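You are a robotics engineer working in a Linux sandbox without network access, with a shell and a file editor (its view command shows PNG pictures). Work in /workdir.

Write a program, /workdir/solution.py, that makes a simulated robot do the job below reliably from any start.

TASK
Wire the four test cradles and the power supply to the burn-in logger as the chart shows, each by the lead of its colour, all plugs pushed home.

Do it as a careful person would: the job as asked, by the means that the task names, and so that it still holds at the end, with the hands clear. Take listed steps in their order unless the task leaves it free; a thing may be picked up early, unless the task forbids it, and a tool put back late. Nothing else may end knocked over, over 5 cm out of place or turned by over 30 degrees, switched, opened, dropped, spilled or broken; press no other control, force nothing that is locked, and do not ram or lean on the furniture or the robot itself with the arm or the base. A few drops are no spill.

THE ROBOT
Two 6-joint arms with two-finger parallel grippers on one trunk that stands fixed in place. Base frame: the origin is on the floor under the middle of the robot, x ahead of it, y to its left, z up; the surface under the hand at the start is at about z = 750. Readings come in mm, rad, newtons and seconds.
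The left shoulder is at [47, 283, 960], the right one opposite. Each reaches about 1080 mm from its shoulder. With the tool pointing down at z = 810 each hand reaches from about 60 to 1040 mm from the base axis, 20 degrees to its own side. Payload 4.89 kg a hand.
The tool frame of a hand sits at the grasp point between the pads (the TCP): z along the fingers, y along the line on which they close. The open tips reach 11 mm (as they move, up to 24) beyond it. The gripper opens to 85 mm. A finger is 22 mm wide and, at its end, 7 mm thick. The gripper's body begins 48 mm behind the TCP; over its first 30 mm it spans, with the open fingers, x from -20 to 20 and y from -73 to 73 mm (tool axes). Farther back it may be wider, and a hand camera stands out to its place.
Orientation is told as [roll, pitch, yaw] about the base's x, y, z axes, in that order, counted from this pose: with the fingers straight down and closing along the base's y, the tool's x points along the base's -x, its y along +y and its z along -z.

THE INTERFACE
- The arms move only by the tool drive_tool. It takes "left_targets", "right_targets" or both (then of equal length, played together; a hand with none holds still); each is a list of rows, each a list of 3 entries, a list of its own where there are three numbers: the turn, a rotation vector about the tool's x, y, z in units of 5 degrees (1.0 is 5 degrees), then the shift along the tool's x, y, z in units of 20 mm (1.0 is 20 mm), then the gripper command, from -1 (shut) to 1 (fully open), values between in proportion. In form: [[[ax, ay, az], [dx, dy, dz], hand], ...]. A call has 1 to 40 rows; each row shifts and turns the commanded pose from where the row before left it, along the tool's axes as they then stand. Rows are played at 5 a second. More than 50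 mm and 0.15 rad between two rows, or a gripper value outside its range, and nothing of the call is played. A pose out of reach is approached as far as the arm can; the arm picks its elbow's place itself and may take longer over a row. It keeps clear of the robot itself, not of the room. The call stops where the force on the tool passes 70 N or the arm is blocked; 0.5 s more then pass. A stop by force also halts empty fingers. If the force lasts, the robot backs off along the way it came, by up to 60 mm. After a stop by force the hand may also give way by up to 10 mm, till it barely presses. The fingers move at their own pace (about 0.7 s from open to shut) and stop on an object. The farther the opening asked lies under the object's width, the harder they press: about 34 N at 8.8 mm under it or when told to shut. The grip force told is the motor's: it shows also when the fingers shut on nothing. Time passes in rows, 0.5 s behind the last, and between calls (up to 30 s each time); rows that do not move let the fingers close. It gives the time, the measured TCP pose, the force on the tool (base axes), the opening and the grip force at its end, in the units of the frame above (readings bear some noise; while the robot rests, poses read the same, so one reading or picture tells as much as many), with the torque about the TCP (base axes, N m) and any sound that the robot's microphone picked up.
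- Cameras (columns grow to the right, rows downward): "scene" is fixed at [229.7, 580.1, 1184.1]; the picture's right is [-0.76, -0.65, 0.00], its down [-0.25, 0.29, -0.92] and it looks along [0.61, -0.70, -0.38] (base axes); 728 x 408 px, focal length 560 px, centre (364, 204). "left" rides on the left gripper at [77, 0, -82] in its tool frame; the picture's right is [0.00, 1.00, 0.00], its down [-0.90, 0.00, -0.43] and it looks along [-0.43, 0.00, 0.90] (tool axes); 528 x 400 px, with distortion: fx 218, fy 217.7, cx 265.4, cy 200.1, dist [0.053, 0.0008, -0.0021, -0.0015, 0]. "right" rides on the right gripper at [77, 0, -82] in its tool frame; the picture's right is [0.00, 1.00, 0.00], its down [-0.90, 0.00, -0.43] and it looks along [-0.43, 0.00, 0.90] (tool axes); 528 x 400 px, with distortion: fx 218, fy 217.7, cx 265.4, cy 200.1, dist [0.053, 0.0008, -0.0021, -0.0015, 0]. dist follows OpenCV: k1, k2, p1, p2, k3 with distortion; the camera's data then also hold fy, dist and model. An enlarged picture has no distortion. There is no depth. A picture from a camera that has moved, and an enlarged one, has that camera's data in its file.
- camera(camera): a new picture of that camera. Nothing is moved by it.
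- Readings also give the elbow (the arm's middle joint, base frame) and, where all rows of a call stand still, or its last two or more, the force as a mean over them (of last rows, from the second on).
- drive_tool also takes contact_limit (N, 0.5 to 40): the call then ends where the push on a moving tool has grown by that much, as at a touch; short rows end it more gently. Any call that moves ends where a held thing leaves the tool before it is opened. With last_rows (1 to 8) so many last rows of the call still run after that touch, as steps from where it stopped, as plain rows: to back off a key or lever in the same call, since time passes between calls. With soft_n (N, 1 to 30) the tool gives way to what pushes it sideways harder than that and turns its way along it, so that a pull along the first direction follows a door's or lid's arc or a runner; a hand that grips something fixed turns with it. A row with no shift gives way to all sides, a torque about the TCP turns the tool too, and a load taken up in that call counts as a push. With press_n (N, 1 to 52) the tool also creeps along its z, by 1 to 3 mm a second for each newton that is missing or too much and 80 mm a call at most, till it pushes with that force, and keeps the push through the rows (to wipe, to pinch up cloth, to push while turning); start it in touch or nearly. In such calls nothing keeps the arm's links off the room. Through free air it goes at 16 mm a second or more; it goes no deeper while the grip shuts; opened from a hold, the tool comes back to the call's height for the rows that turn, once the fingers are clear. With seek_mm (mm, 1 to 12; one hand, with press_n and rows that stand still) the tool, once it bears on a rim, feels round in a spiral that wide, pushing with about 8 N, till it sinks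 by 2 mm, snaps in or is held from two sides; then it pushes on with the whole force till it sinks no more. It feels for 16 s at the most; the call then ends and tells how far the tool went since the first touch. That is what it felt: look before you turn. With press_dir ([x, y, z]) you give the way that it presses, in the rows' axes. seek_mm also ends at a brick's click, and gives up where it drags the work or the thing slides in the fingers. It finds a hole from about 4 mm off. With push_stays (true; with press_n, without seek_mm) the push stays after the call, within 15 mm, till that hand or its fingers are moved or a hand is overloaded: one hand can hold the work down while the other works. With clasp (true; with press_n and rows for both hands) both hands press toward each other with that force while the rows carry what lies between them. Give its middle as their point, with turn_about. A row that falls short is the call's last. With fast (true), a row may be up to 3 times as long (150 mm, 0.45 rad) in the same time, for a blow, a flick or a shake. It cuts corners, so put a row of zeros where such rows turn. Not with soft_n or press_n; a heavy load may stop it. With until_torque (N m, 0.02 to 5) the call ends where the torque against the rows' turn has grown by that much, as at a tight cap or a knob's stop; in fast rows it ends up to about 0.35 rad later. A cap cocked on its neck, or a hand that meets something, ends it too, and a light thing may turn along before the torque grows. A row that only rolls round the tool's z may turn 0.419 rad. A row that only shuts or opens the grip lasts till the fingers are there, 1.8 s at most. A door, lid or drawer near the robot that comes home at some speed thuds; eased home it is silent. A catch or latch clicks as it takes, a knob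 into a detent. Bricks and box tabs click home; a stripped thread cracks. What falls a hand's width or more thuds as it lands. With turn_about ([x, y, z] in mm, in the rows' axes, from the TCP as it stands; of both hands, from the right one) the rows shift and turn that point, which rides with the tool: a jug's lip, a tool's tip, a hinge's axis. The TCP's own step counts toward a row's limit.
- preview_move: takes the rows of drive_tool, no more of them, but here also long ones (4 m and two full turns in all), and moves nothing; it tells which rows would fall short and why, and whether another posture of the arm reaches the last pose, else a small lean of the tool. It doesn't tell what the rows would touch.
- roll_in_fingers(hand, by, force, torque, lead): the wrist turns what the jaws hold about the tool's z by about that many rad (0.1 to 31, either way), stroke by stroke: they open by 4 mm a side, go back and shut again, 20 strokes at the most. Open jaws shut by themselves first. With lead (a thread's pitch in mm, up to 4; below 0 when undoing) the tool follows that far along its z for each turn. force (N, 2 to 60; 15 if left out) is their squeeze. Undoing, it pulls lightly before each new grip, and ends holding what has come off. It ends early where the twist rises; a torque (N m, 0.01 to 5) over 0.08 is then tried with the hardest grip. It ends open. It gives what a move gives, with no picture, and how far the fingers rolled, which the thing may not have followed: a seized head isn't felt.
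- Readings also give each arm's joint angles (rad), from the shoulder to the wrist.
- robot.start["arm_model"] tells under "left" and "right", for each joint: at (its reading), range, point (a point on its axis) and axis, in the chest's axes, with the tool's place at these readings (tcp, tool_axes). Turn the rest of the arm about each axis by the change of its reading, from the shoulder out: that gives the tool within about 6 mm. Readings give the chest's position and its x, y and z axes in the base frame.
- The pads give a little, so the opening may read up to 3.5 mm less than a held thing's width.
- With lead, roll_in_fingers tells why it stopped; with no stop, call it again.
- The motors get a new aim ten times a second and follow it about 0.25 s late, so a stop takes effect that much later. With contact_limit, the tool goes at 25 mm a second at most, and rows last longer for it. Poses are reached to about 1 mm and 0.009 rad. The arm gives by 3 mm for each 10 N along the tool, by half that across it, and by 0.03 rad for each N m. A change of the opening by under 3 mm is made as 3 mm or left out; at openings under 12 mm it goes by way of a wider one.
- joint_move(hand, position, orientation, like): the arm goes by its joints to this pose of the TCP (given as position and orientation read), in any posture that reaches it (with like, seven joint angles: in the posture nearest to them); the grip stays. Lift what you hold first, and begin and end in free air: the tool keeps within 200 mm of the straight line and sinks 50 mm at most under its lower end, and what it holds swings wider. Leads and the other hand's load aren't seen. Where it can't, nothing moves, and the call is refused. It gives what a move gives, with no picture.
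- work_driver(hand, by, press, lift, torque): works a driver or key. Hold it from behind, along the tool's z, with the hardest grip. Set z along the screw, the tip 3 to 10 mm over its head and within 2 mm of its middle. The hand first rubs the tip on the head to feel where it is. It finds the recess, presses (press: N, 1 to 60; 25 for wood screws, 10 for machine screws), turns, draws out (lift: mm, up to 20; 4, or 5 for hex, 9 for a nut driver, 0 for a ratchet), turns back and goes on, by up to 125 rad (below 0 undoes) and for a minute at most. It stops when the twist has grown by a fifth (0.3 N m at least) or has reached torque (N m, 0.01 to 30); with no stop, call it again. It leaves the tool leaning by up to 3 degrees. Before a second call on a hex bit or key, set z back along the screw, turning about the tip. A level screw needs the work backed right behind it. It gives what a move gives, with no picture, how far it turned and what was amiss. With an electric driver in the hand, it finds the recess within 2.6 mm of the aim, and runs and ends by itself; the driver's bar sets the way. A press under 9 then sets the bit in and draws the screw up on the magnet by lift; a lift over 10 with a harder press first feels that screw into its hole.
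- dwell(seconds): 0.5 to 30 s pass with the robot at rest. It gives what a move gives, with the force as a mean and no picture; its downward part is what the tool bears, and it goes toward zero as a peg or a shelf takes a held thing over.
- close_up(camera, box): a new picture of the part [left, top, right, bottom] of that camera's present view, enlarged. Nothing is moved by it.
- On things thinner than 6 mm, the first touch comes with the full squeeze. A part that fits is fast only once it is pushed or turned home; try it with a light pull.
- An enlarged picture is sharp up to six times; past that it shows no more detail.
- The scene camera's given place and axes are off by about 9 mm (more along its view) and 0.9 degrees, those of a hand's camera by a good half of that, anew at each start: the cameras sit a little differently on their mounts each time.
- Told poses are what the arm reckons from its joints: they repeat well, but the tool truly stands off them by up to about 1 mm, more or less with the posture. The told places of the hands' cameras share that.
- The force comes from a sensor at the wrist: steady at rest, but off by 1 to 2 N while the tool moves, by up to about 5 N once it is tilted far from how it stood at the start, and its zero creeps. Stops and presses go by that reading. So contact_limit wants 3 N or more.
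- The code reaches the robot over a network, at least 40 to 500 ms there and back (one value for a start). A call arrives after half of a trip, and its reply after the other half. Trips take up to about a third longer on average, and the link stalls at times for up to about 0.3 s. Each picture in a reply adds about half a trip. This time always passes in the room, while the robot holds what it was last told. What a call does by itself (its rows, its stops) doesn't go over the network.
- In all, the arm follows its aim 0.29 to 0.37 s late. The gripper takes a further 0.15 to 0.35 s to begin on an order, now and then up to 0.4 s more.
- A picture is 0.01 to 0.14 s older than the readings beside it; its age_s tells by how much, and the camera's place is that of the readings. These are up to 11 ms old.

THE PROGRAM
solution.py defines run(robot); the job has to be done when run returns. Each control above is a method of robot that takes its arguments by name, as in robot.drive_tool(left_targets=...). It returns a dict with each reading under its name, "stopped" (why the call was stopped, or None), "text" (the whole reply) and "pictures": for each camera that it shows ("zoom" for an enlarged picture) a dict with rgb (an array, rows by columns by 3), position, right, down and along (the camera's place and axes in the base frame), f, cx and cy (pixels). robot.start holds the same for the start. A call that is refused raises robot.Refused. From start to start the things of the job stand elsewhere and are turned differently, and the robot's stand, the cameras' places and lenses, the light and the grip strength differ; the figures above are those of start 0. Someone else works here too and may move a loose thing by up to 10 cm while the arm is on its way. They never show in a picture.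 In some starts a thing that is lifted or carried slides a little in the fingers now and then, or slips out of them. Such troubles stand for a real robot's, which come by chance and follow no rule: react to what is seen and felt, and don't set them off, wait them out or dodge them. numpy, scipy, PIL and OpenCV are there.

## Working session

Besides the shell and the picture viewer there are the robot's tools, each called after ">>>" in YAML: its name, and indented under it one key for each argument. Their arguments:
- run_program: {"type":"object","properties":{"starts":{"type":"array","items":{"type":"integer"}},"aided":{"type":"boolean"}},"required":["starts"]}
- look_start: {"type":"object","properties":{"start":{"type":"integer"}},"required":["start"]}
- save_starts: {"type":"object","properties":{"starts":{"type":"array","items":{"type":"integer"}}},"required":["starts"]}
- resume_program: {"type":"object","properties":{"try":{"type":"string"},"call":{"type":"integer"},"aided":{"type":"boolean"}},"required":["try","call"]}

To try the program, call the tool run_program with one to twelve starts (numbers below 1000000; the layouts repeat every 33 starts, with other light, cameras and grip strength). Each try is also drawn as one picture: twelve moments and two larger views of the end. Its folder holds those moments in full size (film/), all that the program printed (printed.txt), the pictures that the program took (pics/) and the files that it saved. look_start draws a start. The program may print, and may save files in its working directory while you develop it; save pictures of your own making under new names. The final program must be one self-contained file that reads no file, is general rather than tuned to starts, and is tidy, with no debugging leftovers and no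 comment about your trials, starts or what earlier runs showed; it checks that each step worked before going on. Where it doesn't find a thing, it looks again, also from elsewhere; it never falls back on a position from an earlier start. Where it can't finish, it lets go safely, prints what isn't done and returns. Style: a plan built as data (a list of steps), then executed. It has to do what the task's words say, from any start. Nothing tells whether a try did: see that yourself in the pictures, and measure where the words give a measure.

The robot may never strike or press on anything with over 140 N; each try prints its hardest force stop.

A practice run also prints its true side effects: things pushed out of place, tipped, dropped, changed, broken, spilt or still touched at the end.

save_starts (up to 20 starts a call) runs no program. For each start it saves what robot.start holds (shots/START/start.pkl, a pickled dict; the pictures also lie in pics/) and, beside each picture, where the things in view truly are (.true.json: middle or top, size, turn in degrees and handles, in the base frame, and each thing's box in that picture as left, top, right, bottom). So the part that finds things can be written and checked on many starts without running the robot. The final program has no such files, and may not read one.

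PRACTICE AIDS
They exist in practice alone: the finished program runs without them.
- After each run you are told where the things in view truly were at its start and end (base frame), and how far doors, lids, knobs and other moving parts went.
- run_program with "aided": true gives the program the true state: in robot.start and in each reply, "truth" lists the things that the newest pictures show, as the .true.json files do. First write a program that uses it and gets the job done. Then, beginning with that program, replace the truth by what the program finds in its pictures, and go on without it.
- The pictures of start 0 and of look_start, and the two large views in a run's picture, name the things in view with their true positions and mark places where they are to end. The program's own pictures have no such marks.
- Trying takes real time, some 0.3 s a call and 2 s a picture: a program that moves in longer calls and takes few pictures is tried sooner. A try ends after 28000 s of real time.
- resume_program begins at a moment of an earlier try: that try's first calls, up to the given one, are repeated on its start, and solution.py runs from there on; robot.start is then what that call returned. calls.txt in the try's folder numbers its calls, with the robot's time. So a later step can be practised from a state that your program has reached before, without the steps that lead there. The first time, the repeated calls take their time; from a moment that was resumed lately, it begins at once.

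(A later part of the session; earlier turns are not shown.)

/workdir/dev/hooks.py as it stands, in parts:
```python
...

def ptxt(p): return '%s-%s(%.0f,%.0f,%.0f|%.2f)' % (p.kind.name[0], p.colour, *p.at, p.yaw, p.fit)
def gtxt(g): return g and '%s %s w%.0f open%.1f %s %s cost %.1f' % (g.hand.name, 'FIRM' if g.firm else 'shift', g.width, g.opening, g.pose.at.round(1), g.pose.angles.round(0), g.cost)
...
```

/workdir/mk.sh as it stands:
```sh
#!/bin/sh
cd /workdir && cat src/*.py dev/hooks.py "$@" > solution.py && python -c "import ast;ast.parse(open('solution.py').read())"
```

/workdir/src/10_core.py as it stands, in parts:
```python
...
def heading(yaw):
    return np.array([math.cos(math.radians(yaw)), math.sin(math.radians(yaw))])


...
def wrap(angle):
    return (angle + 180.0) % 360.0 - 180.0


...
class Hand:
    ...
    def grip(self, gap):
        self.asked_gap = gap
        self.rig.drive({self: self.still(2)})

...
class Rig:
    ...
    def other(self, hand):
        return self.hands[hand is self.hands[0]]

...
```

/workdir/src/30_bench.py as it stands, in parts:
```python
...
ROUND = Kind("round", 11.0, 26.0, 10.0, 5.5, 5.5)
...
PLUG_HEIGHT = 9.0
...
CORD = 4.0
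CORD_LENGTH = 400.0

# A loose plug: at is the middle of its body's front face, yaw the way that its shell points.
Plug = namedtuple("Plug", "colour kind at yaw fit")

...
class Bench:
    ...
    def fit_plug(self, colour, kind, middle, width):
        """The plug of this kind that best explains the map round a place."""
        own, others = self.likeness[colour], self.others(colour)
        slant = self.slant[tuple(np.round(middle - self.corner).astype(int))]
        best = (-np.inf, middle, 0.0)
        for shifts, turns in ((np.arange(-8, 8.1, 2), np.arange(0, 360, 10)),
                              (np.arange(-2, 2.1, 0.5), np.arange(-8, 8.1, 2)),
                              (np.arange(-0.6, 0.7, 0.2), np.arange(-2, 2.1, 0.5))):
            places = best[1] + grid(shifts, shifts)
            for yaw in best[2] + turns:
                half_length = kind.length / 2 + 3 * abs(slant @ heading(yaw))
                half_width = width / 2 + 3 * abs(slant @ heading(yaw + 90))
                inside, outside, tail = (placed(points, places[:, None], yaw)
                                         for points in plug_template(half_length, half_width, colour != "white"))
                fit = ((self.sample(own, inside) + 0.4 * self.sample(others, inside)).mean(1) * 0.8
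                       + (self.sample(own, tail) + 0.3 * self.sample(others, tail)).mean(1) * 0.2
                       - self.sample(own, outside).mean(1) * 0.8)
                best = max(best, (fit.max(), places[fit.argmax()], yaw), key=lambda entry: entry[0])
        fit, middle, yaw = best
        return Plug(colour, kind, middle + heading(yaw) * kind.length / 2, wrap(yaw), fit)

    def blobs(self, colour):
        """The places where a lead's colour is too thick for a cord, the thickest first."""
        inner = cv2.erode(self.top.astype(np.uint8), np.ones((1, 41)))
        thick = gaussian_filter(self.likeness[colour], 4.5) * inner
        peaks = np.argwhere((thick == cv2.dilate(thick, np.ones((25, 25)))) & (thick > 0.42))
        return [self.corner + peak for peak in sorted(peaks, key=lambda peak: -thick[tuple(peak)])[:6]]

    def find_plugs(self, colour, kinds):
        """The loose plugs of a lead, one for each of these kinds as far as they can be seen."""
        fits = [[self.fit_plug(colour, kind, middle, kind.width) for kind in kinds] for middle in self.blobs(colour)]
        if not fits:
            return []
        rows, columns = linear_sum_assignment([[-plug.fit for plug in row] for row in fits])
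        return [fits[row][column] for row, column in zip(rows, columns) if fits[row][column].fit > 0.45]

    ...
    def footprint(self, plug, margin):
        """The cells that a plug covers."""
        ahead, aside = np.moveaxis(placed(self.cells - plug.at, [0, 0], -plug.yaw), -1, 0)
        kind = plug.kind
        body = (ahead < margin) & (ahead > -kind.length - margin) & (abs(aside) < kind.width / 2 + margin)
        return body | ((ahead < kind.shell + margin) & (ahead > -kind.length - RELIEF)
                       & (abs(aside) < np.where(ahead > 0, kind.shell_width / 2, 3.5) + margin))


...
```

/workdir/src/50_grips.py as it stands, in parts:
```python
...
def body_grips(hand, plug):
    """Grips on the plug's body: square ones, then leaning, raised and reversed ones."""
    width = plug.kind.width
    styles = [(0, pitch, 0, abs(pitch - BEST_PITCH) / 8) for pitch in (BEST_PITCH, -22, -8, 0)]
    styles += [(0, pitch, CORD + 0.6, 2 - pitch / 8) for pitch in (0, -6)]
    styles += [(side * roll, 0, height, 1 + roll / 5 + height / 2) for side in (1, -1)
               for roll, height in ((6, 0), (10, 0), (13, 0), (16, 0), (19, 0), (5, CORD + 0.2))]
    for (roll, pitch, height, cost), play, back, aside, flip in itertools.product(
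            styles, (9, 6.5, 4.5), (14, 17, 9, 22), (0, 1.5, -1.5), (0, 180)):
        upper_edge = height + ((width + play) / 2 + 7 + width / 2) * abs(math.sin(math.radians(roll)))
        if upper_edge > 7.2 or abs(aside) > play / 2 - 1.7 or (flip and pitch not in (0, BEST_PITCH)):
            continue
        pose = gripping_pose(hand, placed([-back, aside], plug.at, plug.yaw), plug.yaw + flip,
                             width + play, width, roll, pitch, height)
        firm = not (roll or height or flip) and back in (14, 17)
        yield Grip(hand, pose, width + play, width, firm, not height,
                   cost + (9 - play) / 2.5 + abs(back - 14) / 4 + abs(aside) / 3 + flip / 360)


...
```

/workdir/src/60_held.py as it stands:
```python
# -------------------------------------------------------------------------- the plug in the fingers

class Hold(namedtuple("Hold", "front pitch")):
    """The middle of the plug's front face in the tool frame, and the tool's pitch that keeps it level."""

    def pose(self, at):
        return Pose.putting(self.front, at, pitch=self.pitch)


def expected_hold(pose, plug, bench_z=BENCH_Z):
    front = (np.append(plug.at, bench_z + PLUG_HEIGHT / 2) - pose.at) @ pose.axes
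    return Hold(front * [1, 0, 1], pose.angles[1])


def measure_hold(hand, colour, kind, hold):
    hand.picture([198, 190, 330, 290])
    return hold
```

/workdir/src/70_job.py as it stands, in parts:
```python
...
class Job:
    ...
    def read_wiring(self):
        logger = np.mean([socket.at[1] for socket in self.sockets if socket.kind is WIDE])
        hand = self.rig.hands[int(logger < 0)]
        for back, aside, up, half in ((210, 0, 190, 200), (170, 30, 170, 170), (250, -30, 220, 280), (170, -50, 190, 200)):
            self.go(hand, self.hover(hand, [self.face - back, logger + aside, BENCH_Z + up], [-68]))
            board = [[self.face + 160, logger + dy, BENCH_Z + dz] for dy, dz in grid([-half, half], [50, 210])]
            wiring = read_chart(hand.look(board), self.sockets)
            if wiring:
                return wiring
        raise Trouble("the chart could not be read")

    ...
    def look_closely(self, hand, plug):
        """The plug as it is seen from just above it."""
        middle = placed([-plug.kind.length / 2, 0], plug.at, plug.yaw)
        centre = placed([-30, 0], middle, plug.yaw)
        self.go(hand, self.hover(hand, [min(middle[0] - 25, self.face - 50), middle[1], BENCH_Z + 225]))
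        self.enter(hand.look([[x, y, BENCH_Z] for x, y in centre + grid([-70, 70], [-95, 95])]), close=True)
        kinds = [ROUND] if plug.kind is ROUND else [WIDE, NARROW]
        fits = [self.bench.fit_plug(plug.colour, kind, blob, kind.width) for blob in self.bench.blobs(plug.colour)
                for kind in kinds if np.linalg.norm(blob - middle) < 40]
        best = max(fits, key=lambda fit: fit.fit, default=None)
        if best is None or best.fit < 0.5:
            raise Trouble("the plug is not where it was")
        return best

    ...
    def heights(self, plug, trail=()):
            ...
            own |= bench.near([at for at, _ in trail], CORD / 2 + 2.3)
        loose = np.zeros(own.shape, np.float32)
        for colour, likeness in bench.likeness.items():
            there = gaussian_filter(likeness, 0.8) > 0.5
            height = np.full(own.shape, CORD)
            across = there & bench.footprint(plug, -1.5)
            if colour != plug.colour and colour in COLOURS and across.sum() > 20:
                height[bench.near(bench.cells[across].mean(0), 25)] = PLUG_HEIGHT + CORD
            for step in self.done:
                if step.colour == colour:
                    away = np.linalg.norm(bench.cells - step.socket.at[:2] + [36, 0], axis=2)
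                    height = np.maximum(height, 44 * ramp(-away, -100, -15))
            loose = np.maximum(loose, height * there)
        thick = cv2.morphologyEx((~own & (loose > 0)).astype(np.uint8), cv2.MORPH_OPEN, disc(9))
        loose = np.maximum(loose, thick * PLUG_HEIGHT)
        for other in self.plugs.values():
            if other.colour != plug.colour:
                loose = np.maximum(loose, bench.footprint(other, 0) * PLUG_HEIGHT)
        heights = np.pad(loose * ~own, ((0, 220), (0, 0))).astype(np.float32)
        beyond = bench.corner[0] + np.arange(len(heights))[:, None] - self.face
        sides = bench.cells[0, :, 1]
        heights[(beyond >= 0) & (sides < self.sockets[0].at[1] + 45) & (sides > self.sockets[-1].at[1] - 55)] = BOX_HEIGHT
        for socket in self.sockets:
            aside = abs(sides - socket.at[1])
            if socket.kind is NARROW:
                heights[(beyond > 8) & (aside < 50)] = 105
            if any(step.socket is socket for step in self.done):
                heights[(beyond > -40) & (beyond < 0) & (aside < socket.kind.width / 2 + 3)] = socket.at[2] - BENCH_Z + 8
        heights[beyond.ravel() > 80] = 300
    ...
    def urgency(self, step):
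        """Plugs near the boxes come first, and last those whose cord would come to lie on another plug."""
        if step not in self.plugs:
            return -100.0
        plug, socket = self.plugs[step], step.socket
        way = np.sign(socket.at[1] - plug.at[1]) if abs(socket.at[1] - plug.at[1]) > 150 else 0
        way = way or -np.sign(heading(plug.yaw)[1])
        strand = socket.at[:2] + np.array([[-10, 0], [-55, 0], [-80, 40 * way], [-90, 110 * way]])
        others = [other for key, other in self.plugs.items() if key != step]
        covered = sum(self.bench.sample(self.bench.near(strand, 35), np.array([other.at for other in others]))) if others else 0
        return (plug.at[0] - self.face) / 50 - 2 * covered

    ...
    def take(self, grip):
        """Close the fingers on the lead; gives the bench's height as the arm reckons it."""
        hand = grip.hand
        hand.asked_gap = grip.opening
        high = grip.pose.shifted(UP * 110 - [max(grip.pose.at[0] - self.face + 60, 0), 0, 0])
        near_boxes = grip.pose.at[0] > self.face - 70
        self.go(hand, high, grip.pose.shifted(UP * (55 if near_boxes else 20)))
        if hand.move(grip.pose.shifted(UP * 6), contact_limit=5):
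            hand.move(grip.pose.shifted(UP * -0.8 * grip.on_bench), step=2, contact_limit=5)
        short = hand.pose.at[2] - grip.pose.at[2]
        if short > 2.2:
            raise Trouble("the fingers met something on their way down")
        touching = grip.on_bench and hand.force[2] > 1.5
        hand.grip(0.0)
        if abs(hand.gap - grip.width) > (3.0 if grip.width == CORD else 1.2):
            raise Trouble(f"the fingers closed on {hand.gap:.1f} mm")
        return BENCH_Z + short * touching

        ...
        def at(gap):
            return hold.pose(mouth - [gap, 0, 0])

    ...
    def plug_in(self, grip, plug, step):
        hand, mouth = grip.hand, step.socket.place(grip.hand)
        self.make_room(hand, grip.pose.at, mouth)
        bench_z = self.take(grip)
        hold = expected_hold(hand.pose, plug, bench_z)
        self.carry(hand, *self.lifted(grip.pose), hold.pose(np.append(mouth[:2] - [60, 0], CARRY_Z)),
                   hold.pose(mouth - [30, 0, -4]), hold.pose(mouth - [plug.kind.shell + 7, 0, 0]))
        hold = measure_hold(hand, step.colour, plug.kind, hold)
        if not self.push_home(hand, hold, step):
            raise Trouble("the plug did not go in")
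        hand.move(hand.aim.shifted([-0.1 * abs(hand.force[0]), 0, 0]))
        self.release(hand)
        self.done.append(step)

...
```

View /workdir/v/a.png

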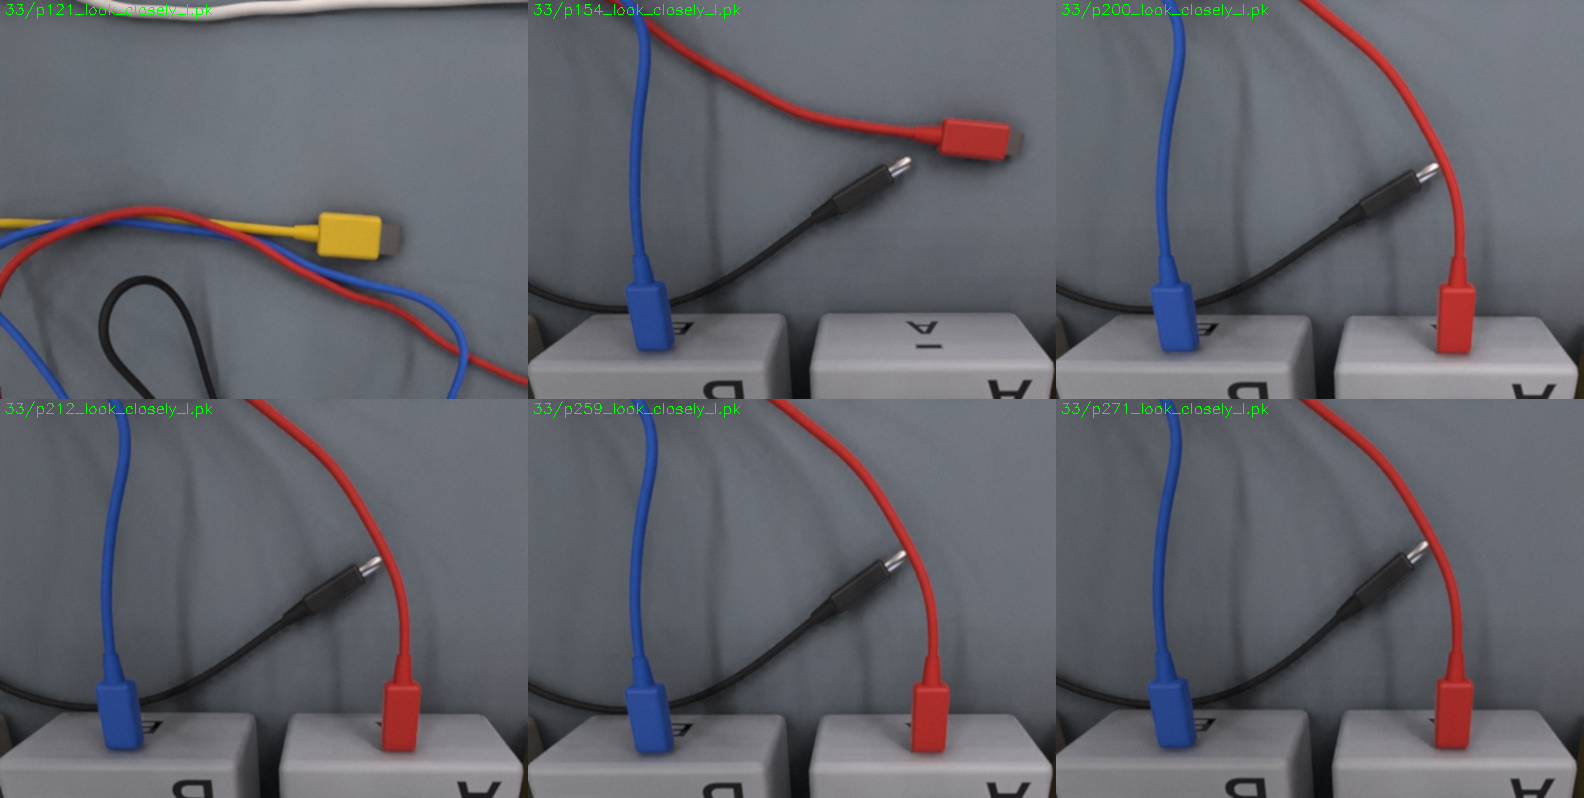

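```bash
cd /workdir; python - <<'E'
import re
s=open('src/30_bench.py').read()
s=s.replace('''# A loose plug: at is the middle of its body's front face, yaw the way that its shell points.
Plug = namedtuple("Plug", "colour kind at yaw fit")''','''# A loose plug: at is the middle of its body's front face, yaw the way that its shell points, and
# width its breadth as it lies, which is less than its kind's if it stands on its edge.
Plug = namedtuple("Plug", "colour kind at yaw width fit")''')
s=s.replace("return Plug(colour, kind, middle + heading(yaw) * kind.length / 2, wrap(yaw), fit)","return Plug(colour, kind, middle + heading(yaw) * kind.length / 2, wrap(yaw), width, fit)")
s=s.replace("(abs(aside) < kind.width / 2 + margin)\n","(abs(aside) < plug.width / 2 + margin)\n")
s=s.replace('''        fits = [[self.fit_plug(colour, kind, middle, kind.width) for kind in kinds] for middle in self.blobs(colour)]''',
'''        fits = [[self.plug_at(colour, kind, middle) for kind in kinds] for middle in self.blobs(colour)]''')
s=s.replace('''    def blobs(self, colour):''','''    def plug_at(self, colour, kind, middle):
        """The plug round a place, lying flat or, if that fits clearly worse, standing on its edge."""
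        flat = self.fit_plug(colour, kind, middle, kind.width)
        if flat.fit > 0.75:
            return flat
        standing = self.fit_plug(colour, kind, middle, PLUG_HEIGHT)
        return max(flat, standing._replace(fit=standing.fit - 0.1), key=lambda plug: plug.fit)

    def blobs(self, colour):''')
open('src/30_bench.py','w').write(s)

s=open('src/50_grips.py').read()
s=s.replace("    width = plug.kind.width\n","    width = plug.width\n    usable = plug.kind is ROUND or width == plug.kind.width\n")
s=s.replace("firm = not (roll or height or flip) and back in (14, 17)","firm = usable and not (roll or height or flip) and back in (14, 17)")
open('src/50_grips.py','w').write(s)

s=open('src/60_held.py').read()
s=s.replace("    front = (np.append(plug.at, bench_z + PLUG_HEIGHT / 2) - pose.at) @ pose.axes",
"    height = PLUG_HEIGHT + plug.kind.width - plug.width\n    front = (np.append(plug.at, bench_z + height / 2) - pose.at) @ pose.axes")
open('src/60_held.py','w').write(s)

s=open('src/70_job.py').read()
s=s.replace("fits = [self.bench.fit_plug(plug.colour, kind, blob, kind.width) for blob in self.bench.blobs(plug.colour)\n                for kind in kinds if np.linalg.norm(blob - middle) < 40]",
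"fits = [self.bench.plug_at(plug.colour, kind, blob) for blob in self.bench.blobs(plug.colour)\n                for kind in kinds if np.linalg.norm(blob - middle) < 40]")
s=s.replace("        best = max(fits, key=lambda fit: fit.fit, default=None)\n        if best is None or best.fit < 0.5:","        best = max(fits, key=lambda fit: fit.fit + 0.01 * (fit.kind is plug.kind), default=None)\n        if best is None or best.fit < 0.5:")
s=s.replace("- 2 * covered","- 0.8 * covered")
s=s.replace('''        for step in self.done:
            span = np.linalg.norm(places - step.socket.at[:2], axis=1)
            cost +=''','''        for other in self.plugs.values():
            if other.colour == plug.colour and np.linalg.norm(other.at - plug.at) > 40:
                cost += np.maximum(np.linalg.norm(places - other.at, axis=1) - CORD_LENGTH, 0) / 2
        for step in self.done:
            span = np.linalg.norm(places - step.socket.at[:2], axis=1)
            cost +=''')
s=s.replace('''        if abs(hand.gap - grip.width) > (3.0 if grip.width == CORD else 1.2):
''','''        widths = (ROUND.width, PLUG_HEIGHT) if grip.width in (ROUND.width, PLUG_HEIGHT) else (grip.width,)
        if min(abs(hand.gap - width) for width in widths) > (3.0 if grip.width == CORD else 1.2):
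''')
s=s.replace('''        hold = expected_hold(hand.pose, plug, bench_z)
''','''        if plug.kind is ROUND:
            plug = plug._replace(width=min(ROUND.width, PLUG_HEIGHT, key=lambda width: abs(width - hand.gap)))
        hold = expected_hold(hand.pose, plug, bench_z)
''')
s=s.replace("((210, 0, 190, 200), (170, 30, 170, 170), (250, -30, 220, 280), (170, -50, 190, 200))","((170, 0, 170, 175), (130, 25, 170, 175), (210, -30, 200, 250), (150, -40, 190, 190))")
open('src/70_job.py','w').write(s)
s=open('dev/hooks.py').read()
s=s.replace("def ptxt(p): return '%s-%s(%.0f,%.0f,%.0f|%.2f)' % (p.kind.name[0], p.colour, *p.at, p.yaw, p.fit)","def ptxt(p): return '%s-%s(%.0f,%.0f,%.0f|%.2f%s)' % (p.kind.name[0], p.colour, *p.at, p.yaw, p.fit, ' EDGE' * (p.width != p.kind.width))")
open('dev/hooks.py','w').write(s)
E
./mk.sh
```

```text
(no output)
```

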